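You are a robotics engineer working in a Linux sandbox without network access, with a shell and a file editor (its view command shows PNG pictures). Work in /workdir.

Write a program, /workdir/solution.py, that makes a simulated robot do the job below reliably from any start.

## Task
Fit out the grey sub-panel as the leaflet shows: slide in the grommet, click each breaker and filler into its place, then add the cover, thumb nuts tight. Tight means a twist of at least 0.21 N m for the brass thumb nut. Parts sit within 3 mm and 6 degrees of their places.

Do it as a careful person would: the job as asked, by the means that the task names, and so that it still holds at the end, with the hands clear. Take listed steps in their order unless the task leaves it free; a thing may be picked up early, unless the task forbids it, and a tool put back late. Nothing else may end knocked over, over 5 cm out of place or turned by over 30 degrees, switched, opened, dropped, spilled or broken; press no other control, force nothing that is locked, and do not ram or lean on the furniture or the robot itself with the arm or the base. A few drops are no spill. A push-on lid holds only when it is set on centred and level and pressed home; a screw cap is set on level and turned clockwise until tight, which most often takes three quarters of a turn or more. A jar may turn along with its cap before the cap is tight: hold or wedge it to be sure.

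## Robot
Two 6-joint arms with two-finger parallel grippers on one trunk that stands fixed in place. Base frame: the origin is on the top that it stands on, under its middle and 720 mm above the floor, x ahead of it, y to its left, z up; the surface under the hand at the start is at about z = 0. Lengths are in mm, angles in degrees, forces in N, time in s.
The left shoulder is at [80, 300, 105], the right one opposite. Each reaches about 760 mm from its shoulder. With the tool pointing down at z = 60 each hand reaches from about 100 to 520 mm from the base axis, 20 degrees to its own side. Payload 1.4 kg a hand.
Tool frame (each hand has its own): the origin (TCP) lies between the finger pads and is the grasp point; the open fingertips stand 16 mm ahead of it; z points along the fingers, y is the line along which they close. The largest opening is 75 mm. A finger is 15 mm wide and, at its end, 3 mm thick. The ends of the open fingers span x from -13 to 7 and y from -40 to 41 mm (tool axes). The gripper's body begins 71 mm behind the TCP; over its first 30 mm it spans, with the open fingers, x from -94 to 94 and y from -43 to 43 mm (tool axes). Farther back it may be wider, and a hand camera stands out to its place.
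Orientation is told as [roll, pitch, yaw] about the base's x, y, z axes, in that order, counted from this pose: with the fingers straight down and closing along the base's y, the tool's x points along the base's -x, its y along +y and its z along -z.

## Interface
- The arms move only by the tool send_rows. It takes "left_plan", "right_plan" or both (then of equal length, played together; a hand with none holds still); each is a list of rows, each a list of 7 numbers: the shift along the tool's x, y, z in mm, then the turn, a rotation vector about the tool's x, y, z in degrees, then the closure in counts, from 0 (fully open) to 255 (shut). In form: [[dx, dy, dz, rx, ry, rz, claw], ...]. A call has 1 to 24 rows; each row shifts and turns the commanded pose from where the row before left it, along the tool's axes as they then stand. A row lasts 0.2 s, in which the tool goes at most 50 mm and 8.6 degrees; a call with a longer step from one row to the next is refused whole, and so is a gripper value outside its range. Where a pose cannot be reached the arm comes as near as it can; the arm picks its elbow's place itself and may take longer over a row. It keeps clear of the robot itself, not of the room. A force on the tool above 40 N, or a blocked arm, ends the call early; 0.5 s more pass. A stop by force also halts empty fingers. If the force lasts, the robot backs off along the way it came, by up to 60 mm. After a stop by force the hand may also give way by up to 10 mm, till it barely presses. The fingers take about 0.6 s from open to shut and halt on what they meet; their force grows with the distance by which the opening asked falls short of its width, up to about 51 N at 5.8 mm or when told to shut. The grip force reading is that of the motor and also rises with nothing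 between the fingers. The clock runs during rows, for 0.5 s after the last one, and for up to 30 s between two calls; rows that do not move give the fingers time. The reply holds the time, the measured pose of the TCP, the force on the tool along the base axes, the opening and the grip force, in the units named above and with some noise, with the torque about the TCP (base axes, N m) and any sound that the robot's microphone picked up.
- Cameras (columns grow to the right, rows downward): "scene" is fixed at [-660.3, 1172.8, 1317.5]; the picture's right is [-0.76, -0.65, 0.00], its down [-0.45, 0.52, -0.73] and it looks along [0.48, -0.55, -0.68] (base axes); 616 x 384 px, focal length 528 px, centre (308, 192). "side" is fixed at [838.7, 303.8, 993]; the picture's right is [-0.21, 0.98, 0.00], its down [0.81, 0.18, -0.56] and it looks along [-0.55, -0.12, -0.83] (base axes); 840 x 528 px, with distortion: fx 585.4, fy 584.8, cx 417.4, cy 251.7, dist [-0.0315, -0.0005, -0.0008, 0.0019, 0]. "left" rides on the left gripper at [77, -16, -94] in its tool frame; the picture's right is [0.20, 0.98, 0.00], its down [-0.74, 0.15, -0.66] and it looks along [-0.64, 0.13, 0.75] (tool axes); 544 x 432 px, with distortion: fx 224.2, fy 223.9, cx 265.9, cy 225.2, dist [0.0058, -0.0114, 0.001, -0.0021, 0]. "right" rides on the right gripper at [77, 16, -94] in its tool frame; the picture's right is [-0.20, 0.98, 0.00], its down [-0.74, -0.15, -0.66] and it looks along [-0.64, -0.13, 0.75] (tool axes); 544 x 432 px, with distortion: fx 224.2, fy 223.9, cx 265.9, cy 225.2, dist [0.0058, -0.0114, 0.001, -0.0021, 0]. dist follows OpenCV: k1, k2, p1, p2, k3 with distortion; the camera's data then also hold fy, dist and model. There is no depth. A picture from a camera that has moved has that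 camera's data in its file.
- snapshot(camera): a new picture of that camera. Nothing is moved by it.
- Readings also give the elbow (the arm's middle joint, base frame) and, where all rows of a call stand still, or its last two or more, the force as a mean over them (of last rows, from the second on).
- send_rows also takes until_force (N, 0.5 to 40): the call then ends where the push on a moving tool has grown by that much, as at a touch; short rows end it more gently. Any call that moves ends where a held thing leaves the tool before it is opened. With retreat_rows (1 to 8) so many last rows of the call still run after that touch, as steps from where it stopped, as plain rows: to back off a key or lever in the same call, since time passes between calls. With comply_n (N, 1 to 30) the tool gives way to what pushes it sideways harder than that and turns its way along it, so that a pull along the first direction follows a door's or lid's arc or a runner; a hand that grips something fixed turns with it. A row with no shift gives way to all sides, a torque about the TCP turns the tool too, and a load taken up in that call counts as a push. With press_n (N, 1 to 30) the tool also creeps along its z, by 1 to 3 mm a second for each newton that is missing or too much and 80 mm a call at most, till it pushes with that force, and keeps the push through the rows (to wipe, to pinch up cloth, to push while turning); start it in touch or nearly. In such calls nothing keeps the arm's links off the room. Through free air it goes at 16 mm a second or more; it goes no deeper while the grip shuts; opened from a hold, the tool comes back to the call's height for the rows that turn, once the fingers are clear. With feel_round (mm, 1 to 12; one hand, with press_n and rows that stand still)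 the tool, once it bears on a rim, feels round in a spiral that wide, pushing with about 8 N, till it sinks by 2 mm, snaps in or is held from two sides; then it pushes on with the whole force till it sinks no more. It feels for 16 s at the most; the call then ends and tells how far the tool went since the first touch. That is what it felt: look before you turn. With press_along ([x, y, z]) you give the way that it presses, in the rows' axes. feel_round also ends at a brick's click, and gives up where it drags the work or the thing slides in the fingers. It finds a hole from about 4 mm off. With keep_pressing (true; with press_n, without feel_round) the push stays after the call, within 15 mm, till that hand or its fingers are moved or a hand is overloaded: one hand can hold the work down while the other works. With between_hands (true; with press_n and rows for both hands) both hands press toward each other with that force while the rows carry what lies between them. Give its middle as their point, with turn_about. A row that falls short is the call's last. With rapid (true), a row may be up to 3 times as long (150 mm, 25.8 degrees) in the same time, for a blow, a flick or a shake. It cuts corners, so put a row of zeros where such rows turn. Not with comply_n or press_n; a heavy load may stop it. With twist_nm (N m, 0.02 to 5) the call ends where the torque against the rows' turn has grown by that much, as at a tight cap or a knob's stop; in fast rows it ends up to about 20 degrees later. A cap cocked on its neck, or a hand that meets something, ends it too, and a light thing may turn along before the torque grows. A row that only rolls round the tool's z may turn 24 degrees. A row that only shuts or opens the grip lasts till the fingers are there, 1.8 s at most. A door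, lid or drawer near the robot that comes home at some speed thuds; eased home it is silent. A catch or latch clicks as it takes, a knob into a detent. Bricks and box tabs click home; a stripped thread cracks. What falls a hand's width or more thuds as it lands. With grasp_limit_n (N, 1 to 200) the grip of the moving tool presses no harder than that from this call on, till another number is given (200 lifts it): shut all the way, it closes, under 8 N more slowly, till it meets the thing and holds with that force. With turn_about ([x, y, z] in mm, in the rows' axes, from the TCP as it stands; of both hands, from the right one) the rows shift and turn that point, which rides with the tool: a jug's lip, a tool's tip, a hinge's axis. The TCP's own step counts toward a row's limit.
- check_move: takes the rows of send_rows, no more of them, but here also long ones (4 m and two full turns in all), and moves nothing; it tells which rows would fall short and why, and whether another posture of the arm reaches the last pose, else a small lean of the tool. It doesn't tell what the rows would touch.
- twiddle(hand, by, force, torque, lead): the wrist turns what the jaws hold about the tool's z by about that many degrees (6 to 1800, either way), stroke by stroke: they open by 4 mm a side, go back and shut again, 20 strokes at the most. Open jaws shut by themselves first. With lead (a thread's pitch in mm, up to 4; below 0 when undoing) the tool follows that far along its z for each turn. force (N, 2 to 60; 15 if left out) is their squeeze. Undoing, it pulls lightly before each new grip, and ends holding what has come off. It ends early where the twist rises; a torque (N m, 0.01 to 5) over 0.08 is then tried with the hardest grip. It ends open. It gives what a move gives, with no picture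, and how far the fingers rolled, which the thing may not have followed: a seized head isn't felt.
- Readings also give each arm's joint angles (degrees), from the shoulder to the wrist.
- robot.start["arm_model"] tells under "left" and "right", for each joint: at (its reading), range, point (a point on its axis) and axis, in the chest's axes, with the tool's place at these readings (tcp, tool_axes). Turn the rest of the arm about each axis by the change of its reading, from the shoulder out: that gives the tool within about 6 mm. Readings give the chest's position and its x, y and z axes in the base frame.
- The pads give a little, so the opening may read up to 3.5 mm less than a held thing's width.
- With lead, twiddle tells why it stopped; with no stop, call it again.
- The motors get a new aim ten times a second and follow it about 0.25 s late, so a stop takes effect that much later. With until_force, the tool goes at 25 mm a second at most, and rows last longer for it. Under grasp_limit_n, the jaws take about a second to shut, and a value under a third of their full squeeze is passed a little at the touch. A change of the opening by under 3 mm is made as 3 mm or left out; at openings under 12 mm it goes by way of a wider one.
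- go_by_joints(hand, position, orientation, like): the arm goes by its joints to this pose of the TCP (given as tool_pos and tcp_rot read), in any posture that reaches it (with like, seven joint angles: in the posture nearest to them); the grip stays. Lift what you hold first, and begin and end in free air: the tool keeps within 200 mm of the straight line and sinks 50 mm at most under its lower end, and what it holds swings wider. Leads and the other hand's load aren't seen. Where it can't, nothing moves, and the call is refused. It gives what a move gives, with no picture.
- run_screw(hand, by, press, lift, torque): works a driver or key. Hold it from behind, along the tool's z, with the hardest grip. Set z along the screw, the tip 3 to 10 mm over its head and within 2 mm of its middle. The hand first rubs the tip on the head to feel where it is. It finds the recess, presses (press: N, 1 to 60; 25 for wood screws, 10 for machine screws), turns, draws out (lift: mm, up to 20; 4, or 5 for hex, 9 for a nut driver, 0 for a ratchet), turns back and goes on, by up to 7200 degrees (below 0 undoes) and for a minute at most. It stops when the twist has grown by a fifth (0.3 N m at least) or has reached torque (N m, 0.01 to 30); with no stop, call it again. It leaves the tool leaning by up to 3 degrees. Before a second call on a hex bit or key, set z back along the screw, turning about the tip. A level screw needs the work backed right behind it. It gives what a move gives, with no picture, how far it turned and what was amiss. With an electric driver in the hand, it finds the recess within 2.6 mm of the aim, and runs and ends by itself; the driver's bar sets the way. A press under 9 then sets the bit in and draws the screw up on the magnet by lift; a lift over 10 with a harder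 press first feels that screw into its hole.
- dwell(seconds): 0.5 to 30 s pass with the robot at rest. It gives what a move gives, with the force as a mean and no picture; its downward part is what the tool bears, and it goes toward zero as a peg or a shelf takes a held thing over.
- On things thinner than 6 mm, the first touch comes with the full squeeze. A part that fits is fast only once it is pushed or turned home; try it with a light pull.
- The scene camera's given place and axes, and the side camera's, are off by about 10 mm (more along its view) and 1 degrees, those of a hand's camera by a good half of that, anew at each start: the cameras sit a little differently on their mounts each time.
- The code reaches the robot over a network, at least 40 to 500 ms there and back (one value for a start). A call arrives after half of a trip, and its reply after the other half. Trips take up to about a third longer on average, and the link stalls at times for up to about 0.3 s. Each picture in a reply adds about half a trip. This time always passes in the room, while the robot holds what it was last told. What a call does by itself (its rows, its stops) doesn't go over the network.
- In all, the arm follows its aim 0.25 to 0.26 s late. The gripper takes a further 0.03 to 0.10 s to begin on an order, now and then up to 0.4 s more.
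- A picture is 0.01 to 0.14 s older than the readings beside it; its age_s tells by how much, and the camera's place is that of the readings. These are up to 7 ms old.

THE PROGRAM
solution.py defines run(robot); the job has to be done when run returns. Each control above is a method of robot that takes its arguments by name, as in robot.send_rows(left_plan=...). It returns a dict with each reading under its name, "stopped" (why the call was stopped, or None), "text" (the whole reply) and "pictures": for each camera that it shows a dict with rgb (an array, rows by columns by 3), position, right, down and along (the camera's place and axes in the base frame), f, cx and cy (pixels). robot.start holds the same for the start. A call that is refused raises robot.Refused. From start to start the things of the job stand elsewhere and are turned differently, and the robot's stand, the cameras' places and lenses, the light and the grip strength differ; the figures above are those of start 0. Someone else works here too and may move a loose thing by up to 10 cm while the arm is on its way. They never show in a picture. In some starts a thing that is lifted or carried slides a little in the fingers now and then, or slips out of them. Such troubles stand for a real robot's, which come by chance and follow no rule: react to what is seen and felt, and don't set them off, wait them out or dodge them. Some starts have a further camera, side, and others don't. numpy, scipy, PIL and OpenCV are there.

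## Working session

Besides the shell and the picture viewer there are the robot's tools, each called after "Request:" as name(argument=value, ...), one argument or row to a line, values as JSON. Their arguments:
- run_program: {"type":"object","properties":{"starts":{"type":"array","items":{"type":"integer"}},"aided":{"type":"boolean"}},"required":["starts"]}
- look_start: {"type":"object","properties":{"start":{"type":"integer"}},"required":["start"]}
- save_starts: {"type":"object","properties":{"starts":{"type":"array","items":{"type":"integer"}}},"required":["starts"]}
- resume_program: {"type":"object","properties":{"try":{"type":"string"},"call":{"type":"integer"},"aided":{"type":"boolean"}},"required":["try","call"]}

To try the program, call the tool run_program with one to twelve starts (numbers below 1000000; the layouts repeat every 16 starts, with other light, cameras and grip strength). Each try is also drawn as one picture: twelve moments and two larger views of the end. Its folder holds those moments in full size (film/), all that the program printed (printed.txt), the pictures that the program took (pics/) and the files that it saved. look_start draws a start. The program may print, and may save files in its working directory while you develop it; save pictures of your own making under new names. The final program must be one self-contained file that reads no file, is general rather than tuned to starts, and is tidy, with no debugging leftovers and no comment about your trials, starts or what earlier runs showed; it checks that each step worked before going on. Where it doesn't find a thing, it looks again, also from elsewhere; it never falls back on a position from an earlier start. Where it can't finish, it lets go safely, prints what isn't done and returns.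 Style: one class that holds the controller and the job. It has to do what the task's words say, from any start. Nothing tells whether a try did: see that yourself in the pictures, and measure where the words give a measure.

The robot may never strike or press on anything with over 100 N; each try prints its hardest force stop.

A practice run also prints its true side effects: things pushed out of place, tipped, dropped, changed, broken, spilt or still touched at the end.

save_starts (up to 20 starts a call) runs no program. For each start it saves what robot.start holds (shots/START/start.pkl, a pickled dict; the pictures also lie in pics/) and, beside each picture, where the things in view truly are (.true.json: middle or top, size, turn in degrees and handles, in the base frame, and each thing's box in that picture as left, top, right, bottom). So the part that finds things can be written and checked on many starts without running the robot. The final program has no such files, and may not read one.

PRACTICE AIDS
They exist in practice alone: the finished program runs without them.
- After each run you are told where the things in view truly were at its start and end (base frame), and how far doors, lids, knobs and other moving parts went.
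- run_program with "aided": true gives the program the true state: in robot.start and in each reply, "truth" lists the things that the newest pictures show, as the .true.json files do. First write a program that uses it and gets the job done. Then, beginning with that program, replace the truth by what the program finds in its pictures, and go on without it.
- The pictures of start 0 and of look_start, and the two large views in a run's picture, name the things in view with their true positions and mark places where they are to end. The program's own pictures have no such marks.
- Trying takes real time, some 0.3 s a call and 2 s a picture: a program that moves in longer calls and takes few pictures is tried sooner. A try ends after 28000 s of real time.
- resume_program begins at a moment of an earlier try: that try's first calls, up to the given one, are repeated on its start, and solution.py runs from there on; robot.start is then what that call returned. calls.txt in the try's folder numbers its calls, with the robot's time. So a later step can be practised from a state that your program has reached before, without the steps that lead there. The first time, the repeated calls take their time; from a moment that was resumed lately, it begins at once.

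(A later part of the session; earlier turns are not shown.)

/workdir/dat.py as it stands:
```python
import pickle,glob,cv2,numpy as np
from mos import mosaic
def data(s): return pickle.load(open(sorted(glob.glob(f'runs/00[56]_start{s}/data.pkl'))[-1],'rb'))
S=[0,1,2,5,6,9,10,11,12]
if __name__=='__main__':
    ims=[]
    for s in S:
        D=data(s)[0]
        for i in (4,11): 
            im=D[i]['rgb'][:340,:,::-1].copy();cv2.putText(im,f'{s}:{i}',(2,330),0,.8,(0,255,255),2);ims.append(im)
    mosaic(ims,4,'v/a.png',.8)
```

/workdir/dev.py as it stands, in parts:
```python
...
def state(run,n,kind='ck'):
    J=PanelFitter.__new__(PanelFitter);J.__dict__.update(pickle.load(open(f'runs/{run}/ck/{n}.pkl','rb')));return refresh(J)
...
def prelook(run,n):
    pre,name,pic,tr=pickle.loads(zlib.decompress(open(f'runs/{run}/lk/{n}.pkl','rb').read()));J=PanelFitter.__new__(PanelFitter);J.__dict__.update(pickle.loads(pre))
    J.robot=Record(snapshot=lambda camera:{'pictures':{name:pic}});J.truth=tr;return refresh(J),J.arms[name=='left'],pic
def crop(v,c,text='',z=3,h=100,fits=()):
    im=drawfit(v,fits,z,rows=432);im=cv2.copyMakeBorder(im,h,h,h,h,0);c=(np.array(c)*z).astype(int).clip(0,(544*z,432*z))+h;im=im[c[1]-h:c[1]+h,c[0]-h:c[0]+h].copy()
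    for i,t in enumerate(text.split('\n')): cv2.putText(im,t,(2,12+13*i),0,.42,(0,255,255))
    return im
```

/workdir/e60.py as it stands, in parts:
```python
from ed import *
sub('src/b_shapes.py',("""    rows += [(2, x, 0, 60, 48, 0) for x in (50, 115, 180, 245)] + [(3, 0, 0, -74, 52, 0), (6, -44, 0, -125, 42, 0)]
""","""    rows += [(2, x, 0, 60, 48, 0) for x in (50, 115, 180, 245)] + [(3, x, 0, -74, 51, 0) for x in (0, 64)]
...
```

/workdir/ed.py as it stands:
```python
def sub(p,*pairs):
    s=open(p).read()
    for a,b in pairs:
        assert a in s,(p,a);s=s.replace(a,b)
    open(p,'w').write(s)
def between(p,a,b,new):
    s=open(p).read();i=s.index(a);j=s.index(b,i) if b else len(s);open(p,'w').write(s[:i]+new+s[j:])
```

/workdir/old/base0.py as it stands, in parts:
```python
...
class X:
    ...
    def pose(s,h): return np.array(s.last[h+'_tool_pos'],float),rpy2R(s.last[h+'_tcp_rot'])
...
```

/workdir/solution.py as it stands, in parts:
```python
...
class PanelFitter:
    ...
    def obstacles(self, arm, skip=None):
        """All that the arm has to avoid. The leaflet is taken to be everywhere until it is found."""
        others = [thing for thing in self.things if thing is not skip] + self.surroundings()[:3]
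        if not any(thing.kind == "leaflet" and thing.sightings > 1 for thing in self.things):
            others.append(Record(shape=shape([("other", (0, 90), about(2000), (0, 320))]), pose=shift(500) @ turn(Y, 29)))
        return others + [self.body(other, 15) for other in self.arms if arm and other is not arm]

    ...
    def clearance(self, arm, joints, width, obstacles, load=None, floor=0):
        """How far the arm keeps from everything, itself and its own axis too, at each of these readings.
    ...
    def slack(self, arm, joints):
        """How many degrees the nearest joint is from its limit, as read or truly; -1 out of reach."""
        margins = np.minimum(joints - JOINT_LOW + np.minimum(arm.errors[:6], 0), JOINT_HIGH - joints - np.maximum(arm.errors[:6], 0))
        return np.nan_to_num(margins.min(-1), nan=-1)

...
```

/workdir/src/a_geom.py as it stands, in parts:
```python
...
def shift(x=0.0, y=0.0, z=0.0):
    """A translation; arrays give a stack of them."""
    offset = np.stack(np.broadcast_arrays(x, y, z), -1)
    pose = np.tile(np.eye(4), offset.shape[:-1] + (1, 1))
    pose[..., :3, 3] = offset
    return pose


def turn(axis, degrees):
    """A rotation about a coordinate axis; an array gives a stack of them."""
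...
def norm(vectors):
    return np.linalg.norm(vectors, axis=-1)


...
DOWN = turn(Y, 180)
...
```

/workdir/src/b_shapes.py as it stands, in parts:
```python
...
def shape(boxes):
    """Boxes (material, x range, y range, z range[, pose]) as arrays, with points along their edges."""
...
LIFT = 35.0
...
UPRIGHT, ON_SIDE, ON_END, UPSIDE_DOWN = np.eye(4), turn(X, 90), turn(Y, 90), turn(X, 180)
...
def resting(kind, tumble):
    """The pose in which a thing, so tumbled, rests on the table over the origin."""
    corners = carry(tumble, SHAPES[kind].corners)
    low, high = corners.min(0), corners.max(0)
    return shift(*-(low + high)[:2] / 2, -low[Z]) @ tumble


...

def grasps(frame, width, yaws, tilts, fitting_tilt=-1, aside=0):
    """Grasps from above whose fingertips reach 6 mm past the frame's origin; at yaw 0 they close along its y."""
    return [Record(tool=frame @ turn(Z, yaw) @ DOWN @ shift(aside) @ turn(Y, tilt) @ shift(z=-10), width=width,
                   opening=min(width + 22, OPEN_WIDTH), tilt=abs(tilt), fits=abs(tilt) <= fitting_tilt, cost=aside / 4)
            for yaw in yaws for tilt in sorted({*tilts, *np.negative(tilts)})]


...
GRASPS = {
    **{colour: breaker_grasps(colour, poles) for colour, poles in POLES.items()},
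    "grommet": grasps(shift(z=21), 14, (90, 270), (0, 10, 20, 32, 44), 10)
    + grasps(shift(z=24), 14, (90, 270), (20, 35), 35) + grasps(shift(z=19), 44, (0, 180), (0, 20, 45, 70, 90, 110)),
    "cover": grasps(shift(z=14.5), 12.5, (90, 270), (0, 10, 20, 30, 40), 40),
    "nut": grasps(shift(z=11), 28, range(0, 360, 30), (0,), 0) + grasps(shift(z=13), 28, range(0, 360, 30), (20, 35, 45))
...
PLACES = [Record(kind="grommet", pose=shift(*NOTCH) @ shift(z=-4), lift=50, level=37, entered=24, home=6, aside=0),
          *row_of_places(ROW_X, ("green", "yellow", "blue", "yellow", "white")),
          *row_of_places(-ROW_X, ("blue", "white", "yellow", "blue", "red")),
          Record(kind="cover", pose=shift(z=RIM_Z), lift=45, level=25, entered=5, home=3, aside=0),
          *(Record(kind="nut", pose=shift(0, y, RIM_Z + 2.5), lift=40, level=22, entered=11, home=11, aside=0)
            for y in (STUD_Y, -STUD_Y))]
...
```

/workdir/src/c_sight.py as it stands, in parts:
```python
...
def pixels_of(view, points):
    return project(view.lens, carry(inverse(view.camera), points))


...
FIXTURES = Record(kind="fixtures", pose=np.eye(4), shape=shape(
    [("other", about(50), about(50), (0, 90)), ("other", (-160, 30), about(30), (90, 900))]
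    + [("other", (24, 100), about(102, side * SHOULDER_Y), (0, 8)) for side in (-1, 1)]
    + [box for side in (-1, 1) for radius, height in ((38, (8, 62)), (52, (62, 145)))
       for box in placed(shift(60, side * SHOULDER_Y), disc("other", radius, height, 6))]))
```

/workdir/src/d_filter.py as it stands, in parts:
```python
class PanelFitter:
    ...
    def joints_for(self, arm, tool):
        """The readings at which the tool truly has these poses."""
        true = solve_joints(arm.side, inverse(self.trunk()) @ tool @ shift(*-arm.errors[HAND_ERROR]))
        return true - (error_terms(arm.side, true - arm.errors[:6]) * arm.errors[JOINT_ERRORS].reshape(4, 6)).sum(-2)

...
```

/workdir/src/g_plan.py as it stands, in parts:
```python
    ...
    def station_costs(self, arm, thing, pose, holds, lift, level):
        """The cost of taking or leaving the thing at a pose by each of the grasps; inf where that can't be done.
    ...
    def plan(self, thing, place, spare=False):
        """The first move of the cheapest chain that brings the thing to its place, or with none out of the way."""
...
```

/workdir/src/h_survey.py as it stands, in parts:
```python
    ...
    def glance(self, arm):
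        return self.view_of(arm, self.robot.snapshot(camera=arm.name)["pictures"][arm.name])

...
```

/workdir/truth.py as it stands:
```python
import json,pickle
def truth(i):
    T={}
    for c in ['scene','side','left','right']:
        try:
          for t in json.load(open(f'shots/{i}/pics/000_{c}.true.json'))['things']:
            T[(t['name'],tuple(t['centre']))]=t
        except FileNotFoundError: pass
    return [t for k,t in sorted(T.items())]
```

```bash
cd /workdir && export OMP_NUM_THREADS=1 OPENBLAS_NUM_THREADS=1 && cat > t61.py <<'EOF'
from dev import *
import warnings;warnings.filterwarnings('ignore','Gimbal')
def pose6(T): return np.r_[T[:3,3],Rotation.from_matrix(T[:3,:3]).as_euler('xyz',degrees=True)].round()
for n in map(int,sys.argv[2:]):
    J=state(sys.argv[1],n)
    for t in J.things:
        if t.kind=='grommet':
            print(n,t.number,pose6(t.pose),t.sightings,t.misses,t.failures,t.stray)
            for spare in (False,True):
                t0=time.time();m=J.plan(t,PLACES[0],spare);print('  ',spare,m and (m.arm.name,m.hold.tilt,m.hold.width,pose6(m.pose),m.cost),time.time()-t0)
EOF
python3 t61.py 029_start5 168 173 195 213 230 270 305; cat src/f_move.py
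```

```text
168 108 [ 325. -482.   10.  -65.  -80.   67.] 3 0 [] False
   False None 0.1047356128692627
   True ('right', 0, np.float64(44.0), array([ 117., -157.,    0.,    0.,    0.,   86.]), np.float64(31.172262559397524)) 1.0386927127838135
173 110 [ 289. -484.    7.   -2.   90.    0.] 1 0 [] False
   False None 0.07889389991760254
   True None 14.568101167678833
195 112 [ 290. -486.    7.   -3.   90.    0.] 1 0 [] False
   False None 0.0816202163696289
   True None 16.224583387374878
213 112 [ 291. -485.    7.   -4.   90.    0.] 4 0 [] False
   False None 0.08361315727233887
   True None 15.468482732772827
230 112 [ 291. -485.    7.   -4.   90.    0.] 5 0 [] False
   False None 0.08247256278991699
   True None 14.868408679962158
270 112 [ 291. -485.    7.   -4.   90.    0.] 7 0 [] False
   False None 0.07951998710632324
   True None 13.770357131958008
305 112 [ 292. -485.    7.   -4.   90.    0.] 10 0 [] False
   False None 0.08327007293701172
   True None 15.942331314086914

    # Moving.

    def obstacles(self, arm, skip=None):
        """All that the arm has to avoid. The leaflet is taken to be everywhere until it is found."""
        others = [thing for thing in self.things if thing is not skip] + self.surroundings()[:3]
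        if not any(thing.kind == "leaflet" and thing.sightings > 1 for thing in self.things):
            others.append(Record(shape=shape([("other", (0, 90), about(2000), (0, 320))]), pose=shift(500) @ turn(Y, 29)))
        return others + [self.body(other, 15) for other in self.arms if arm and other is not arm]

    def clutter(self):
        """Where something unknown may lie: low on the table and, while a thing is lost, on the panel."""
        boxes = [("other", about(2000), about(2000), (-100, 55))]
        if self.losses:
            boxes.append(("other", about(108), about(125), (0, 110), self.panel.pose))
        return [Record(shape=shape([box]), pose=np.eye(4)) for box in boxes]

    def clearance(self, arm, joints, width, obstacles, load=None, floor=0):
        """How far the arm keeps from everything, itself and its own axis too, at each of these readings.

        The load is points in the tool's frame."""
        links, spheres = self.links(arm, joints), arm.spheres
        points = np.concatenate([carry(links[:, link], spheres[spheres[:, 0] == link, 1:4]) for link in (1, 2, 3, 6)], 1)
        points += (spheres[:, 5] * np.reshape(width, (-1, 1)) / 2)[..., None] * links[:, 6, None, :3, Y]
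        beside_upper_arm = carry(inverse(links[:, 1]), points[:, spheres[:, 0] == 6])
        beside_upper_arm[..., Z] -= np.clip(beside_upper_arm[..., Z], 0, 264)
        own = (norm(beside_upper_arm) - 42 - spheres[spheres[:, 0] == 6, 4]).min(1)
        own = np.minimum(own, (inverse(links[:, 0]) @ links[:, 4])[:, X, 3] - 30)
        radii = spheres[:, 4]
        if load is not None:
            points = np.concatenate([points, carry(links[:, 6], load)], 1)
            radii = np.pad(radii, (0, load.shape[-2]))
        return np.minimum(own, np.minimum(points[..., Z] - radii - floor, room_around(points, radii, obstacles)).min(1))

    def slack(self, arm, joints):
        """How many degrees the nearest joint is from its limit, as read or truly; -1 out of reach."""
        margins = np.minimum(joints - JOINT_LOW + np.minimum(arm.errors[:6], 0), JOINT_HIGH - joints - np.maximum(arm.errors[:6], 0))
        return np.nan_to_num(margins.min(-1), nan=-1)

    def allowed(self, arm, tool):
        """Whether the robot lets the tool go to a pose, back from it and up; it keeps a margin of its own from its body."""
        stations = self.eased(arm, np.array([tool @ shift(z=-BACK_OFF), tool, shift(z=LIFT) @ tool]))[0]
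        if self.clearance(arm, stations, OPEN_WIDTH, [FIXTURES], floor=-np.inf).min() > 38:
            return True
        above = self.eased(arm, shift(50, 0, 80) @ tool @ shift(z=-BACK_OFF))[0]
        above = np.where(np.isnan(above), stations[0], above)
        tools = chain(arm.side, np.r_[np.linspace(arm.joints, above, 14), stations])[:, 6]
        rows = twist_between(np.eye(4), inverse(tools[:-1]) @ tools[1:])
        text = self.robot.check_move(**{arm.name + "_plan": [[*map(float, row), 0] for row in rows]})["text"]
        short = max(map(int, re.findall(r"\d+", text.split("(")[0])), default=0)
        return "no clear posture" not in text and (short <= len(rows) - len(stations) or "robot's body" not in text)

    def eased(self, arm, tools):
        """Readings for these tool poses, leant outward as little as brings them within reach, and that lean."""
        outward = tools[..., :2, 3] - (60, arm.side * SHOULDER_Y)
        bearing = shift(*np.moveaxis(tools[..., :3, 3], -1, 0)) @ turn(Z, np.degrees(np.arctan2(outward[..., Y], outward[..., X])))
        joints, leans = np.full(tools.shape[:-2] + (6,), np.nan), np.zeros(tools.shape[:-2])
        for lean in (24, 16, 10, 6, 3, 0):
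            trial = self.joints_for(arm, bearing @ turn(Y, -lean) @ inverse(bearing) @ tools)
            good = self.slack(arm, trial) > 0.5
            joints[good], leans[good] = trial[good], lean
        return joints, leans

    def send(self, arm, rows, **options):
        """Send rows of shift and turn, with the arm's present claw; the last reply."""
        for first in range(0, len(rows), 24):
            plan = [[*map(float, row), arm.claw] for row in rows[first:first + 24]]
            reply = self.robot.send_rows(**{arm.name + "_plan": plan}, **options)
            self.read(reply)
            self.check_load(arm)
            if reply["stopped"]:
                break
        return reply

    def follow(self, arm, way, pace, **options):
        """Go through these readings, from the present ones, at a share of the top speed."""
        tools = [chain(arm.side, arm.joints)[6:]]
        for start, end in zip([arm.joints] + way, way):
            coarse = chain(arm.side, np.linspace(start, end, 9))[:, 6]
            steps = twist_between(coarse[:-1], coarse[1:])
            count = int(8 * max(norm(steps[:, :3]).max() / 46, norm(steps[:, 3:]).max() / 8) / pace) + 1
            tools.append(chain(arm.side, np.linspace(start, end, count + 1)[1:])[:, 6])
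        tools = np.concatenate(tools)
        rows = twist_between(np.eye(4), inverse(tools[:-1]) @ tools[1:])
        return self.send(arm, np.r_[rows, np.zeros((1, 6))], **options)

    def route(self, arm, goal, width, blind):
        """Readings by way of which the arm gets clear to the goal; blind, it keeps above whatever may lie about.

        Random moves, mostly upward, branch out from both ends till two of them can be joined."""
        obstacles, ends = self.obstacles(arm) + self.clutter() * blind, np.array([arm.joints, goal])
        load = carry(arm.load.grip, arm.load.shape.hull) if arm.load else None
        rooms, tools = self.clearance(arm, ends, width, obstacles, load), chain(arm.side, ends)[:, 6]

        def clear(start, end):
            path = np.linspace(start, end, int(np.abs(end - start).max() / 2.5) + 3)
            away = chain(arm.side, path)[:, 6, None] - tools
            away = norm(away[..., :3, 3]) + 30 * norm(away[..., :3, X])
            wanted = (rooms - 1.5 + 0.15 * away).min(1).clip(None, self.berth(arm))
            return all((self.clearance(arm, path[part], width, obstacles, load) > wanted[part]).all()
                       for part in (slice(2, None, 5), slice(None)))

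        if clear(*ends):
            return [goal]
        trees = [[[end]] for end in ends]
        for trial in range(500):
            grown, other = trees[trial % 2], trees[1 - trial % 2]
            branch = grown[self.random.integers(len(grown))]
            detour = self.random.normal(size=6) * (0.4, 0.7, 0.7, 0.6, 0.5, 0.5) - (0, 0.7, 0.4, 0, 0, 0)
            via = branch[-1] + self.random.uniform(0, 0.15) * (other[0][0] - branch[-1])
            via = (via + self.random.uniform(3, min(6 + trial / 2, 35)) * detour).clip(JOINT_LOW + 5, JOINT_HIGH - 5)
            if clear(branch[-1], via):
                grown.append(branch + [via])
                for rest in (other[0], other[-1])[:len(other)]:
                    if clear(via, rest[-1]):
                        way = (grown[-1] + rest[::-1])[::1 - trial % 2 * 2]
                        for i in range(len(way) - 2, 0, -1):
                            if clear(way[i - 1], way[i + 1]):
                                del way[i]
                        return way[1:]
        raise RuntimeError(f"no clear way for the {arm.name} arm")

    @staticmethod
    def berth(arm):
        """The distance to keep from things on the way."""
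        return 16 if arm.panel_looks > 3 else 35

    def withdraw(self, arm, blind=False):
        """Get a hand out of a tight spot, by short steps, till its load is clear or its empty fingers could open and shut."""
        load = carry(arm.load.grip, arm.load.shape.hull) if arm.load else None
        obstacles, widths = self.obstacles(arm), [arm.width] if arm.load else [0, 25, 50, OPEN_WIDTH]
        for step in range(6):
            here, tool = np.tile(arm.joints, (len(widths), 1)), self.tool(arm)
            if self.clearance(arm, here, widths, obstacles + self.clutter() * blind, load).min() > 6:
                return
            ways = np.array([(0, 0, 1), -tool[:3, Z]])
            ways = np.r_[ways, ways.mean(0) + 0.4 * self.random.normal(size=(30, 3))]
            ends = shift(*25 * ways.T / norm(ways)) @ tool
            joints = self.eased(arm, ends)[0]
            good = np.flatnonzero(np.isfinite(joints).all(1))
            if len(good):
                path = np.linspace(arm.joints, joints[good], 5)[1:].reshape(-1, 6)
                rooms = self.clearance(arm, path, arm.width, obstacles, load).reshape(4, -1).min(0)
                feet = self.clearance(arm, joints[good], OPEN_WIDTH, [FIXTURES], floor=-np.inf)
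                merits = rooms.clip(None, 4) + feet.clip(None, 25) / 6 + 2 * ways[good, Z] / norm(ways[good]) + (good < 2)
                self.glide(arm, ends[good[(merits + step / 2 * self.random.random(len(good))).argmax()]], until_force=25)

    def travel(self, arm, goal, width=None, blind=False):
        """Go through free air to these readings, with empty fingers set to a width."""
        self.withdraw(arm)
        if width is not None and width < arm.width - 5:
            self.set_fingers(arm, width)
        arm.claw = arm.claw if width is None else claw_for(width)
        for pace in (0.9, 0.5, 0.3):
            reply = self.follow(arm, self.route(arm, goal, max(arm.width, width or 0), blind), pace)
            if not reply["stopped"] and np.abs(arm.joints - goal).max() < 8:
                return
        raise RuntimeError(f"the {arm.name} arm is held up")

    def glide(self, arm, tool, pace=0.3, **options):
        """Go straight to a true pose of the tool, leaning only where it is out of reach."""
        start = self.tool(arm)
        twist = twist_between(start, tool)
        shares = np.linspace(0, 1, int(norm(twist[:3]) / 20) + 2)[1:]
        way = self.eased(arm, nudge(start, np.outer(shares, twist)))[0]
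        if np.isnan(way).any():
            raise RuntimeError(f"the {arm.name} arm cannot reach")
        return self.follow(arm, list(way), pace, **options)

    def settle(self, arm, tool, tolerance, tries=4):
        """Correct what the soft joints leave of a short move; how far off the tool stays."""
        for tries_left in range(tries, -1, -1):
            miss = twist_between(self.tool(arm), tool)
            if norm(miss[:3]) + 0.5 * norm(miss[3:]) < tolerance or not tries_left:
                return norm(miss[:3])
            if self.glide(arm, tool)["stopped"] or norm(arm.force) > 18:
                raise RuntimeError(f"the {arm.name} hand has met something")

    def move_by(self, arm, steps, **options):
        """Send rows that shift and turn the tool along the base's axes."""
        return self.send(arm, steps @ np.kron(np.eye(2), self.tool(arm)[:3, :3]), **options)

    def relax(self, arm):
        """Give way to what pushes and turns the tool, till it barely presses."""
        for _ in range(4):
            if norm(arm.force) > 3.5 or norm(arm.moment) > 0.2:
                self.move_by(arm, np.array([[*np.clip(1.5 * arm.force, -15, 15), *np.clip(4 * arm.moment, -2, 2)], np.zeros(6)]))

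    def set_fingers(self, arm, width):
        arm.claw = claw_for(width)
        self.send(arm, np.zeros((3, 6)))

    def park(self, arm):
        """Fold the arm away to its own side."""
        postures = np.array([(arm.side * swing, -20, 18, -12, 0, 0) for swing in (95, 75, 55, 35, 15, 0, -20)], float)
        room = self.clearance(arm, postures, OPEN_WIDTH, self.obstacles(arm))
        posture = postures[room.clip(None, 24).round().argmax()]
        if np.abs(posture - arm.joints).max() > 4:
            self.travel(arm, posture, OPEN_WIDTH, blind=True)

    def engage(self, arm):
        """Make room for the arm that is to work."""
        for other in self.arms:
            if other is not arm and self.working is not arm:
                self.park(other)
        self.working = arm
```

```bash
cd /workdir && for r in runs/025_* runs/027_*; do echo "== $r: $(grep -c TAKE $r/log.txt) takes"; grep -B1 "ERR.*slipped" $r/log.txt | grep -v "^--" | cut -c1-260; done 2>/dev/null | head -70
```

```text
== runs/025_start0: 34 takes
== runs/025_start11: 21 takes
  #480 r 24  t793 F[1.7, -1.1, 1.1] M[0.03, 0.06, -0.03] w0.0 heard: thud stopped in row 6 (right hand): the held thing left the tool; the commanded pose is now the measured one
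ERR the yellow has slipped out of the fingers
== runs/025_start12: 31 takes
  #372 r 24  t752 F[1.0, 2.2, -0.7] M[-0.02, 0.02, -0.02] w0.0 stopped in row 24 (right hand): the held thing left the tool; the commanded pose is now the measured one
ERR the yellow has slipped out of the fingers
  #553 r 24  t1160 F[0.5, -0.7, 0.5] M[-0.02, 0.02, 0.02] w0.0 stopped in row 20 (right hand): the held thing left the tool; the commanded pose is now the measured one
ERR the yellow has slipped out of the fingers
  #1072 r 4  t2221 F[0.8, 1.3, -1.3] M[-0.01, 0.02, 0.0] w2.0 stopped in row 4 (right hand): the held thing left the tool; the commanded pose is now the measured one
ERR the yellow has slipped out of the fingers
  #1158 r 5  t2406 F[0.6, -0.7, -0.3] M[0.01, 0.0, -0.05] w35.2 stopped in row 5 (right hand): the held thing left the tool; the commanded pose is now the measured one
ERR the yellow has slipped out of the fingers
  #1622 r 24  t3358 F[-0.2, -0.5, -1.5] M[0.01, -0.06, 0.02] w0.0 stopped in row 24 (right hand): the held thing left the tool; the commanded pose is now the measured one
ERR the blue has slipped out of the fingers
== runs/025_start2: 32 takes
== runs/025_start4: 32 takes
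== runs/025_start7: 35 takes
== runs/025_start9: 15 takes
  #208 r 17  t370 F[-2.0, -0.4, -1.0] M[0.02, -0.03, -0.05] w0.0 stopped in row 17 (right hand): the held thing left the tool; the commanded pose is now the measured one
ERR the yellow has slipped out of the fingers
== runs/027_start1: 34 takes
== runs/027_start10: 34 takes
  #122 l 5  t285 F[-0.3, 0.3, -1.2] M[0.01, -0.03, -0.02] w0.0 stopped in row 5 (left hand): the held thing left the tool; the commanded pose is now the measured one
ERR the grommet has slipped out of the fingers 
  #516 r 21  t1042 F[-1.8, -1.5, 0.0] M[0.04, -0.01, -0.02] w0.0 stopped in row 9 (right hand): the held thing left the tool; the commanded pose is now the measured one
ERR the yellow has slipped out of the fingers 
  #550 r 17  t1106 F[2.1, -0.7, 0.5] M[-0.04, -0.07, 0.0] w0.0 stopped in row 16 (right hand): the held thing left the tool; the commanded pose is now the measured one
ERR the yellow has slipped out of the fingers 
== runs/027_start11: 28 takes
== runs/027_start12: 6 takes
  #277 r 23  t533 F[-0.9, -1.1, 0.1] M[0.04, -0.02, 0.05] w0.0 stopped in row 12 (right hand): the held thing left the tool; the commanded pose is now the measured one
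ERR the yellow has slipped out of the fingers 
== runs/027_start13: 27 takes
== runs/027_start14: 29 takes
  #764 l 20  t1454 F[1.3, 0.5, 1.0] M[-0.01, 0.05, 0.02] w0.0 stopped in row 5 (left hand): the held thing left the tool; the commanded pose is now the measured one
ERR the cover has slipped out of the fingers 
== runs/027_start15: 31 takes
== runs/027_start3: 32 takes
== runs/027_start4: 36 takes
== runs/027_start6: 39 takes
  #153 l 7 {'until_force': 15} t323 F[0.8, -0.7, -1.8] M[0.03, 0.07, -0.03] w35.6 stopped in row 7 (left hand): the held thing left the tool; the commanded pose is now the measured one
ERR the green has slipped out of the fingers 
  #796 l 5  t1475 F[0.5, -0.6, 0.3] M[-0.02, 0.0, -0.03] w35.4 stopped in row 5 (left hand): the held thing left the tool; the commanded pose is now the measured one
ERR the yellow has slipped out of the fingers 
== runs/027_start8: 31 takes
== runs/027_start9: 35 takes
```

```bash
cd /workdir && for s in 3 0 1; do echo "=== $s"; grep "ERR\|TAKE\|SHOVE\|STRAY\|DROP\|leant on\|PLACED" runs/029_start$s/log.txt | cut -c1-175 | head -34; done
```

```text
=== 3
TAKE grommet61 left tilt 0 w 14 at [  60.  501.    0.    0.    0. -164.] -> [185. 143.  22.   0.   0.   1.] last True cost 9
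DROP grommet [-46. -98. 103.]
ERR the grommet has slipped out of the fingers 
STRAY? grommet [250.  44. 140.] [77, 79, 81, 83, 85, 87, 89, 91] truth [((248.0, 43.0, 31.0), 67)]
  STRAY= [414.  83.  19.] tilt 93 colour -2.9 edges 2.2 showing 3.4 gap -2.8 [431.  83.  19. 151.  87. -31.]
  STRAY= [403.  51.  18.] tilt 167 colour -0.1 edges 0.4 showing 2.3 gap -3.6 [ 401.   48.   34. -170.   -9.   -1.]
ERR no grommet is found 
STRAY? grommet [250.  44. 140.] [159, 161, 163, 165, 167, 169, 171, 173] truth [((248.0, 43.0, 31.0), 67)]
  STRAY= [389. 254.  24.] tilt 66 colour -3.4 edges 3.8 showing 7.7 gap -2.0 [401. 243.  17. -58.  39.  68.]
  STRAY= [309. 216.  34.] tilt 35 colour -0.5 edges 0.4 showing 0.7 gap -1.8 [303. 208.  20. -28.  23.   3.]
ERR no grommet is found 
STRAY? grommet [250.  44. 140.] [245, 247, 249, 251, 253, 255, 257, 259] truth [((248.0, 43.0, 31.0), 67)]
  STRAY= [414.  80.  22.] tilt 102 colour -1.2 edges 1.8 showing 4.3 gap -1.6 [ 430.   79.   25. -156.   77.   23.]
  STRAY= [415.  35.   5.] tilt 94 colour 0.1 edges 0.9 showing 1.2 gap -6.5 [ 398.   35.    6. -120.  -81.  -60.]
ERR no grommet is found 
STRAY? grommet [250.  44. 140.] [329, 331, 333, 335, 337, 339, 341, 343] truth [((248.0, 43.0, 31.0), 67)]
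  STRAY= [414.  70.  19.] tilt 92 colour -1.1 edges 1.5 showing 3.8 gap -3.0 [ 431.   71.   20. -117.  -85.  122.]
  STRAY= [339.  17.  17.] tilt 111 colour -0.6 edges 0.8 showing 0.9 gap -1.4 [ 340.    1.   23. -154.  -67.   65.]
ERR no grommet is found 
STRAY? grommet [250.  44. 140.] [412, 414, 416, 418, 420, 422, 424, 426] truth [((248.0, 43.0, 31.0), 67)]
  STRAY= [393. 257.  25.] tilt 69 colour -1.5 edges 2.4 showing 5.3 gap -1.3 [405. 246.  18. -58.  46.  72.]
  STRAY= [393. 175.  23.] tilt 21 colour -0.6 edges 0.4 showing 1.7 gap -1.3 [399. 175.   7.  -1. -21.   5.]
ERR no grommet is found 
STRAY? grommet [250.  44. 140.] [499, 501, 503, 505, 507, 509, 511, 513] truth [((248.0, 43.0, 31.0), 67)]
  STRAY= [395. 258.  23.] tilt 63 colour -1.1 edges 1.5 showing 3.4 gap -2.7 [ 405.  247.   15.   54.  -41. -111.]
  STRAY= [329. 263.   8.] tilt 97 colour -1.5 edges 0.6 showing 1.9 gap -1.9 [ 327.  246.   10. -154.  -82.   58.]
ERR no grommet is found 
STRAY? grommet [250.  44. 140.] [582, 584, 586, 588, 590, 592, 594, 596] truth [((248.0, 43.0, 31.0), 67)]
  STRAY= [414.  94.  20.] tilt 99 colour -1.9 edges 2.2 showing 3.6 gap -2.4 [ 431.   94.   23. -175.   81.    5.]
  STRAY= [416.  34.   5.] tilt 85 colour 0.3 edges 0.8 showing 1.4 gap -5.9 [433.  34.   3. -14. -85.  16.]
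ERR no grommet is found 
STRAY? grommet [250.  44. 140.] [666, 668, 670, 672, 674, 676, 678, 680] truth [((248.0, 43.0, 31.0), 67)]
  STRAY= [413.  82.  21.] tilt 102 colour -1.3 edges 2.3 showing 4.1 gap -2.8 [ 430.   82.   25.  136.  -73. -135.]
  STRAY= [415.  43.   6.] tilt 93 colour -0.2 edges 0.9 showing 1.8 gap -8.7 [ 432.   44.    7.  101.  -73. -100.]
=== 0
TAKE grommet56 left tilt 0 w 14 at [176. 608.   0.   0.   0.   1.] -> [192. 138.  22.   0.   0. 179.] last True cost 9
DROP grommet [-74. -17. 108.]
ERR the grommet has slipped out of the fingers 
STRAY? grommet [226. 119. 144.] [72, 74, 76, 78, 80, 82, 84, 86] truth [((236.0, 124.0, 29.0), 84)]
  STRAY= [415. 234.  14.] tilt 113 colour 0.3 edges 0.9 showing 3.0 gap -1.4 [ 431.  236.   20.  172.  -67. -165.]
  STRAY= [411. 177.  22.] tilt 79 colour 0.7 edges 0.2 showing 2.2 gap -3.3 [ 412.  194.   19.  -79.   11. -180.]
ERR no grommet is found 
STRAY? grommet [226. 119. 144.] [158, 160, 162, 164, 166, 168, 170, 172] truth [((236.0, 124.0, 29.0), 84)]
  STRAY= [ 91. 361.  12.] tilt 63 colour 1.2 edges 1.2 showing 3.3 gap -2.8 [107. 361.   4.   4. -63.  -5.]
  STRAY= [ 88. 311.   6.] tilt 100 colour 0.4 edges 1.2 showing 2.2 gap -3.9 [ 71. 310.   9. 173.  80. 175.]
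TAKE cover33 left tilt 10 w 12 at [299. 418.   0.   0.   0.  95.] -> [255. 563.   0.   0.   0. 173.] last False cost 7
ERR no way is found to bring a grommet to its place 
ERR no way is found to bring a grommet to its place 
ERR no way is found to bring a grommet to its place 
ERR no way is found to bring a grommet to its place 
ERR no way is found to bring a grommet to its place 
ERR no way is found to bring a grommet to its place 
ERR no way is found to bring a grommet to its place 
ERR no way is found to bring a grommet to its place 
ERR no way is found to bring a grommet to its place 
ERR no way is found to bring a grommet to its place 
ERR no way is found to bring a grommet to its place 
ERR no way is found to bring a grommet to its place 
ERR no way is found to bring a grommet to its place 
=== 1
TAKE grommet3 right tilt 20 w 14 at [189.  -6.   0.   0.   0. -75.] -> [ 188. -161.   22.    0.    0.  179.] last True cost 16
ERR the grommet is not where it was 
TAKE grommet3 right tilt 20 w 44 at [190.  -7.   0.   0.   0. -75.] -> [ 131. -115.    0.    0.    0.  179.] last False cost 16
TAKE grommet44 right tilt 0 w 14 at [ 129. -117.    0.    0.    0.  178.] -> [ 188. -161.   22.    0.    0.  179.] last True cost 8
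DROP grommet [ -9. -24.  95.]
ERR the grommet has slipped out of the fingers 
STRAY? grommet [ 284. -186.  137.] [123, 125, 127, 129, 131, 133, 135, 137] truth [((362.0, -184.0, 29.0), 87)]
  STRAY= [399. -51.  24.] tilt 51 colour -1.8 edges 2.2 showing 5.5 gap -1.2 [411. -57.  13. -36.  39. 103.]
  STRAY= [442. -95.   2.] tilt 102 colour 0.3 edges 0.5 showing 1.3 gap -8.6 [ 453.  -83.    6.  169.  -78. -120.]
ERR no grommet is found 
STRAY? grommet [ 284. -186.  137.] [204, 206, 208, 210, 212, 214, 216, 218] truth [((362.0, -184.0, 29.0), 87)]
  STRAY= [ 524. -211.   17.] tilt 121 colour -1.2 edges 2.1 showing 7.7 gap -2.7 [ 539. -212.   25. -157.  -56.  147.]
  STRAY= [ 531. -205.   14.] tilt 96 colour -2.2 edges 2.0 showing 4.1 gap -1.5 [ 548. -205.   16. -112.   75.   68.]
TAKE yellow11 right tilt 160 w 61 at [441. -73.  12.  90.   0.  47.] -> [149.  50.  12.  90.  -0. 120.] last False cost 8
ERR no way is found to bring a grommet to its place 
ERR no way is found to bring a grommet to its place 
TAKE grommet59 right tilt 0 w 44 at [ 548. -205.   16. -112.   75.   68.] -> [ 492.  -59.    7. -159.   90.    0.] last False cost 32
ERR the fingers do not hold the grommet as they should 
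STRAY? grommet [ 548. -205.   16.] [264, 266, 268, 270, 272, 274, 276, 278] truth [((362.0, -184.0, 29.0), 87)]
  STRAY= [ 371. -303.    9.] tilt 96 colour 0.1 edges 0.9 showing 1.5 gap -0.8 [ 370. -320.   11.  168.   83. -105.]
  STRAY= [ 323. -287.   18.] tilt 6 colour -0.2 edges 0.3 showing 2.1 gap -1.5 [ 323. -285.    1.    1.   -6.   92.]
ERR no grommet is found 
STRAY? grommet [ 548. -205.   16.] [347, 350, 352, 354, 356, 358, 360, 362] truth [((362.0, -184.0, 29.0), 87)]
  STRAY= [ 546. -367.   33.] tilt 78 colour 0.7 edges 0.6 showing 4.0 gap -1.0 [ 553. -352.   29.  -77.  -18.  152.]
  STRAY= [ 619. -371.   22.] tilt 88 colour 1.8 edges 0.6 showing 1.5 gap -1.2 [ 622. -354.   21.  -88.  -30.  172.]
ERR no grommet is found 
STRAY? grommet [ 548. -205.   16.] [428, 430, 433, 435, 437, 439, 441, 443] truth [((362.0, -184.0, 29.0), 87)]
  STRAY= [ 377. -303.   14.] tilt 95 colour 0.7 edges 0.8 showing 1.6 gap -1.3 [ 378. -320.   15.  166.   85. -102.]
  STRAY= [ 368. -344.    2.] tilt 84 colour 0.7 edges 0.4 showing 1.0 gap -7.2 [ 351. -348.    0.   13.  -84.  177.]
ERR no grommet is found 
STRAY? grommet [ 548. -205.   16.] [510, 512, 514, 516, 518, 520, 522, 524] truth [((362.0, -184.0, 29.0), 87)]
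  STRAY= [ 406. -509.   20.] tilt 128 colour 0.8 edges 0.5 showing 0.6 gap -2.5 [ 398. -519.   31. -153.  -46.   17.]
ERR no grommet is found 
STRAY? grommet [ 548. -205.   16.] [581, 583, 585, 587, 589, 591, 593, 595] truth [((362.0, -184.0, 29.0), 87)]
```

```bash
cd /workdir && export OMP_NUM_THREADS=1 OPENBLAS_NUM_THREADS=1 && cat > t62.py <<'EOF'
from dev import *
rows=[]
for run,ns,c in (('029_start3',(77,79,81,83,85,87,89,91),(248,43,31)),('029_start0',(72,74,76,78,80,82,84,86),(236,124,29)),('029_start1',(123,125,127,129,131,133,135,137),(362,-184,29))):
    ims=[]
    for n in ns:
        J,arm,pic=prelook(run,n);v=J.glance(arm);u=pixels_of(v,np.array([c],float))[0]
        ims.append(crop(v,u,'%d %.0f'%(n,norm(v.camera[:3,3]-c)),3,85))
    rows.append(np.hstack(ims))
cv2.imwrite('v/a.png',np.vstack(rows))
EOF
python3 t62.py; grep "ERR\|TAKE\|SHOVE\|STRAY\|DROP\|leant on\|PLACED" runs/029_start3/log.txt | cut -c1-215 | sed -n 35,50p
```

```text
ERR no grommet is found 
STRAY? grommet [250.  44. 140.] [748, 750, 752, 754, 756, 758, 760, 762] truth [((248.0, 43.0, 31.0), 67)]
  STRAY= [415.  71.  16.] tilt 94 colour -1.6 edges 2.2 showing 4.3 gap -2.3 [ 432.   72.   17.  104.  -74. -102.]
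  STRAY= [421.  40.   4.] tilt 80 colour 0.3 edges 0.6 showing 1.2 gap -8.7 [423.  23.   1.   6. -79. -92.]
ERR no grommet is found 
STRAY? grommet [250.  44. 140.] [834, 836, 838, 840, 842, 844, 846, 848] truth [((248.0, 43.0, 31.0), 67)]
  STRAY= [415.  75.  13.] tilt 93 colour -0.5 edges 1.5 showing 3.0 gap -2.8 [432.  75.  14. 120.  84. -58.]
  STRAY= [435.  39.   2.] tilt 96 colour 0.5 edges 0.6 showing 1.0 gap -7.8 [436.  22.   4. 149. -83. 126.]
ERR no grommet is found 
STRAY? grommet [250.  44. 140.] [916, 918, 920, 922, 924, 926, 928, 930] truth [((248.0, 43.0, 31.0), 67)]
  STRAY= [387. 269.  26.] tilt 66 colour -1.3 edges 1.9 showing 3.6 gap -2.1 [382. 283.  19.  66.   6.  17.]
  STRAY= [387. 200.  26.] tilt 16 colour -1.4 edges 0.5 showing 2.0 gap -1.4 [390. 203.  10.  11. -12.   1.]
ERR no way is found to bring a grommet to its place 
STRAY? grommet [250.  44. 140.] [996, 998, 1000, 1002, 1004, 1006, 1008, 1010] truth [((248.0, 43.0, 31.0), 67)]
  STRAY= [247.  49.  30.] tilt 70 colour -2.3 edges 2.2 showing 5.9 gap -0.9 [240.  34.  24.  69. -11. 159.]
  STRAY= [252.  37.  33.] tilt 24 colour -1.5 edges 1.1 showing 3.4 gap -1.4 [259.  39.  18.  18. -17. -32.]
```

View /workdir/v/a.png

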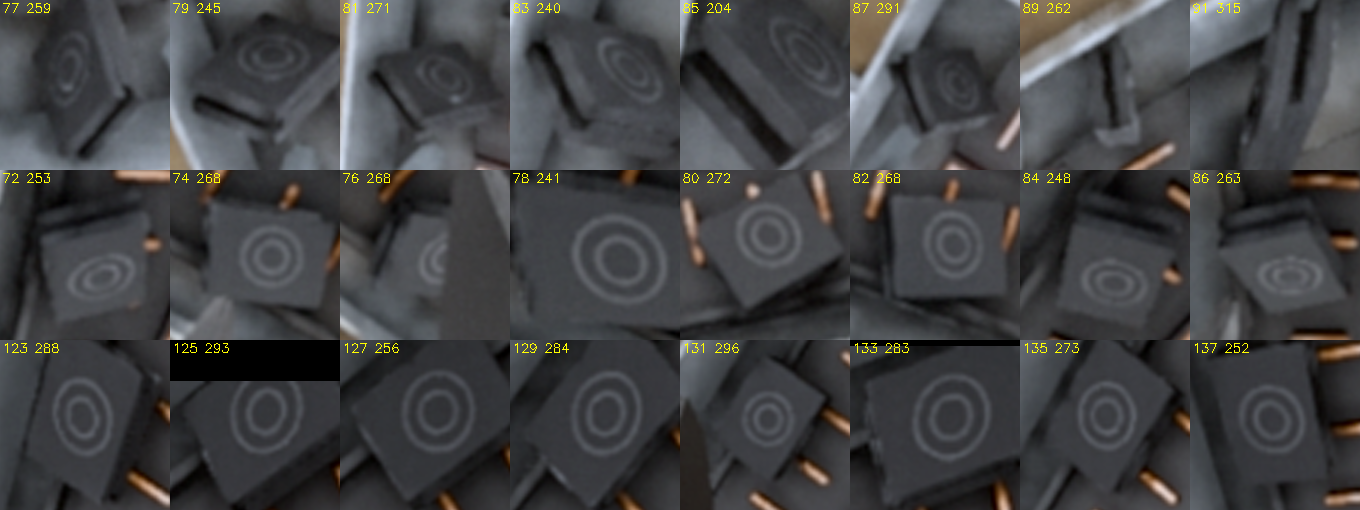

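```bash
cd /workdir && grep "ERR\|TAKE\|SHOVE\|STRAY\|DROP\|leant on\|PLACED" runs/029_start3/log.txt | cut -c1-215 | sed -n 51,60p; grep -n "PLACED grommet" runs/029_start3/log.txt | cut -c1-100; cat lg.py | head -20
```

```text
TAKE grommet374 right tilt 0 w 14 at [259.  39.  18.  18. -17. -32.] -> [120.  80.   0.   0.   0.   5.] last False cost 24
TAKE grommet375 right tilt 10 w 14 at [120.  82.   0.   0.   0.   4.] -> [185. 143.  22.   0.   0.   1.] last True cost 10
  #1120 look r PLACED grommet ('0.67', array([ 0.7,  0.8, -1. , -1.2, -0. , -0.1]))
TAKE green122 right tilt 160 w 61 at [ 304. -118.   25.   90.   -0.  111.] -> [ 188. -138.   25.   90.    0.  118.] last False cost 30
TAKE green376 left tilt 48 w 58 at [ 188. -137.   25.   90.   -0.  117.] -> [219. -78.   0.   0.   0.  34.] last False cost 18
TAKE green377 left tilt 0 w 58 at [222. -84.   0.   0.   0.  34.] -> [335. 198.  14.   0.   0.   1.] last True cost 8
  #1180 look l PLACED green ('0.76', array([-0.7,  1.1,  0.5,  1.4,  0.3, -0.2]))
TAKE yellow20 right tilt 180 w 61 at [ 263. -193.   12.   90.   -0.  104.] -> [243. -57.  12.  90.   0.  25.] last False cost 28
TAKE yellow378 right tilt 45 w 58 at [243. -57.  12.  90.   0.  25.] -> [ 255.  -86.    0.    0.    0. -157.] last False cost 18
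TAKE yellow379 left tilt 0 w 58 at [ 255.  -84.    0.    0.    0. -157.] -> [ 336.  159.   14.    0.    0. -179.] last True cost 9
1284:  #1120 look r PLACED grommet ('0.67', array([ 0.7,  0.8, -1. , -1.2, -0. , -0.1]))
import sys,re
run,a,b=sys.argv[1],int(sys.argv[2]),int(sys.argv[3]);n=0
for l in open(f'runs/{run}/log.txt'):
    m=re.match(r'\s*(#|CK )(\d+)',l)
    if m: n=int(m.group(2))
    if a<=n<=b:
        l=l.rstrip().replace('; the commanded pose is now the measured one','').replace("'until_force'",'uf').replace("'press_n'",'pn')
        if len(sys.argv)<5: l=re.sub(r' M\[[^\]]*\]','',l)
        l=re.sub(r' +',' ',l)
        print((" " if l.startswith((" miss"," ==")) else "\n")+l[:230],end="")
```

```bash
cd /workdir && export OMP_NUM_THREADS=1 OPENBLAS_NUM_THREADS=1 && cat > e61.py <<'EOF'
from ed import *
sub('src/b_shapes.py',('''def grasps(frame, width, yaws, tilts, fitting_tilt=-1, aside=0):
    """Grasps from above whose fingertips reach 6 mm past the frame's origin; at yaw 0 they close along its y."""
    return [Record(tool=frame @ turn(Z, yaw) @ DOWN @ shift(aside) @ turn(Y, tilt) @ shift(z=-10), width=width,''',
'''def grasps(frame, width, yaws, tilts, fitting_tilt=-1, aside=0, depth=6):
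    """Grasps from above whose fingertips reach so deep past the frame's origin; at yaw 0 they close along its y."""
    return [Record(tool=frame @ turn(Z, yaw) @ DOWN @ shift(aside) @ turn(Y, tilt) @ shift(z=depth - 16), width=width,'''),
('''    + grasps(shift(z=24), 14, (90, 270), (20, 35), 35) + grasps(shift(z=19), 44, (0, 180), (0, 20, 45, 70, 90, 110)),''',
'''    + grasps(shift(z=24), 14, (90, 270), (20, 35), 35) + grasps(shift(z=19), 44, (0, 180), (0, 20, 45))
    + grasps(shift(z=15), 44, (0, 180), (42, 45, 48, 60, 75, 90, 105, 120), depth=0),'''))
EOF
python3 e61.py && python3 t61.py 029_start5 173 230 305
```

```text
173 110 [ 289. -484.    7.   -2.   90.    0.] 1 0 [] False
   False None 0.10919833183288574
   True None 14.392104864120483
230 112 [ 291. -485.    7.   -4.   90.    0.] 5 0 [] False
   False None 0.09549355506896973
   True None 14.98422122001648
305 112 [ 292. -485.    7.   -4.   90.    0.] 10 0 [] False
   False None 0.09337162971496582
   True None 15.122092008590698
```

```bash
cd /workdir && export OMP_NUM_THREADS=1 OPENBLAS_NUM_THREADS=1 && cat > t63.py <<'EOF'
from dev import *
J=state('029_start5',305);t=[t for t in J.things if t.kind=='grommet'][0]
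H=GRASPS['grommet'];arm=J.arms[0]
c=J.station_costs(arm,t,t.pose,H,LIFT,0)
for h,x in zip(H,c):
    T=t.pose@h.tool
    if T[2,2]<-.65:
        q=J.joints_for(arm,T[None]);print(h.width,h.tilt,T[:3,2],'slack',J.slack(arm,q),'cost',x,J.clearance(arm,q,h.opening,J.obstacles(None,t)),J.clearance(arm,q,h.opening,[FIXTURES]))
for tum in (UPRIGHT,ON_END):
    P=shift(300,-500)@turn(Z,np.arange(0,360,15))@resting('grommet',tum);J.things=[J.panel,t]+[x for x in J.things if x.kind=='leaflet']
    C=np.array([J.station_costs(arm,t,p,H,LIFT,0) for p in P]);print([(h.width,h.tilt,int(n)) for h,n in zip(H,np.isfinite(C).sum(0)) if n and h.width==44])
EOF
python3 t63.py
```

```text
44 45 [-0.71 -0.05 -0.71] slack [-15.44] cost inf [-36.38] [-17.31]
44 45 [-0.71 -0.05 -0.71] slack [-43.25] cost inf [-0.91] [-0.91]
44 120 [ 0.5   0.03 -0.87] slack [40.52] cost 0.6111832994508039 [4.47] [4.47]
44 105 [ 0.26  0.02 -0.97] slack [43.86] cost 0.4915123290657056 [5.67] [5.67]
44 90 [ 0.  0. -1.] slack [30.17] cost 0.4496401986468924 [6.85] [6.85]
44 75 [-0.26 -0.02 -0.97] slack [15.75] cost 0.6401511846593715 [5.34] [5.34]
44 60 [-0.5  -0.03 -0.87] slack [0.38] cost inf [-7.21] [3.82]
44 48 [-0.67 -0.04 -0.74] slack [-12.73] cost inf [-25.91] [-6.96]
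44 45 [-0.71 -0.05 -0.71] slack [-16.15] cost inf [-34.08] [-13.07]
44 42 [-0.74 -0.05 -0.67] slack [-19.65] cost inf [-36.78] [-19.17]
44 42 [-0.74 -0.05 -0.67] slack [-44.87] cost inf [-0.79] [-0.79]
44 45 [-0.71 -0.05 -0.71] slack [-43.27] cost inf [3.34] [3.34]
44 48 [-0.67 -0.04 -0.74] slack [-41.67] cost inf [3.56] [3.56]
44 60 [-0.5  -0.03 -0.87] slack [-35.28] cost inf [4.48] [4.48]
44 75 [-0.26 -0.02 -0.97] slack [-27.44] cost inf [5.68] [5.68]
44 90 [-0. -0. -1.] slack [-19.99] cost inf [6.85] [6.85]
44 105 [ 0.26  0.02 -0.97] slack [-13.25] cost inf [5.33] [5.33]
44 120 [ 0.5   0.03 -0.87] slack [-7.69] cost inf [3.81] [3.81]
[(44, np.int64(45), 5), (44, np.int64(20), 14), (44, 0, 16), (44, 20, 14), (44, np.int64(45), 5), (44, np.int64(20), 14), (44, 0, 16), (44, 20, 14), (44, np.int64(48), 5), (44, np.int64(45), 5), (44, np.int64(42), 6), (44, np.int64(48), 5), (44, np.int64(45), 5), (44, np.int64(42), 6)]
[(44, np.int64(120), 7), (44, np.int64(105), 14), (44, np.int64(90), 16), (44, np.int64(75), 14), (44, np.int64(60), 8), (44, 45, 5), (44, 48, 6), (44, 60, 7), (44, 75, 14), (44, 90, 16), (44, 105, 14), (44, 120, 8)]
```

```bash
cd /workdir && export OMP_NUM_THREADS=1 OPENBLAS_NUM_THREADS=1 && cat > t64.py <<'EOF'
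from dev import *
J=state('029_start5',305);t=[t for t in J.things if t.kind=='grommet'][0]
cc=cheapest_chain;k=[0]
def cheapest_chain(c,g):
    r=cc(c,g);k[0]+=1
    if k[0]%8==1: print(k[0],round(r[0],1),[(divmod(int(a),c.shape[1]//2),int(p)) for a,p in r[1]],len(GRASPS['grommet']),c.shape)
    return r
m=J.plan(t,PLACES[0],True);print(m and m.cost)
EOF
python3 t64.py
```

```text
None
```

```bash
cd /workdir && export OMP_NUM_THREADS=1 OPENBLAS_NUM_THREADS=1 && sed -i 's/^m=J.plan/import dev;dev.cheapest_chain=cheapest_chain\nm=J.plan/' t64.py && python3 t64.py
```

```text
1 44.2 [((0, 37), 136), ((0, 41), 39), ((0, 13), 2)] 68 (320, 2108)
9 42.6 [((0, 38), 301), ((0, 26), 39), ((0, 13), 2)] 68 (320, 2108)
17 43.0 [((0, 38), 254), ((0, 26), 39), ((0, 13), 2)] 68 (320, 2108)
25 43.1 [((0, 38), 149), ((0, 26), 39), ((0, 13), 2)] 68 (320, 2108)
33 43.2 [((0, 38), 173), ((0, 26), 39), ((0, 13), 2)] 68 (320, 2108)
41 43.5 [((0, 39), 214), ((0, 43), 39), ((0, 13), 2)] 68 (320, 2108)
49 43.8 [((0, 38), 293), ((0, 26), 39), ((0, 13), 2)] 68 (320, 2108)
57 44.3 [((0, 38), 22), ((0, 43), 39), ((0, 13), 2)] 68 (320, 2108)
65 44.6 [((0, 38), 19), ((0, 43), 39), ((0, 13), 2)] 68 (320, 2108)
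73 44.8 [((0, 38), 269), ((0, 43), 39), ((0, 13), 2)] 68 (320, 2108)
81 45.1 [((0, 38), 175), ((0, 26), 39), ((0, 13), 2)] 68 (320, 2108)
89 45.6 [((0, 38), 208), ((0, 26), 39), ((0, 13), 2)] 68 (320, 2108)
97 46.4 [((0, 38), 190), ((0, 62), 52), ((0, 4), 1)] 68 (320, 2108)
105 47.1 [((0, 39), 127), ((0, 43), 39), ((0, 13), 2)] 68 (320, 2108)
113 47.8 [((0, 38), 190), ((0, 62), 34), ((0, 12), 2)] 68 (320, 2108)
None
```

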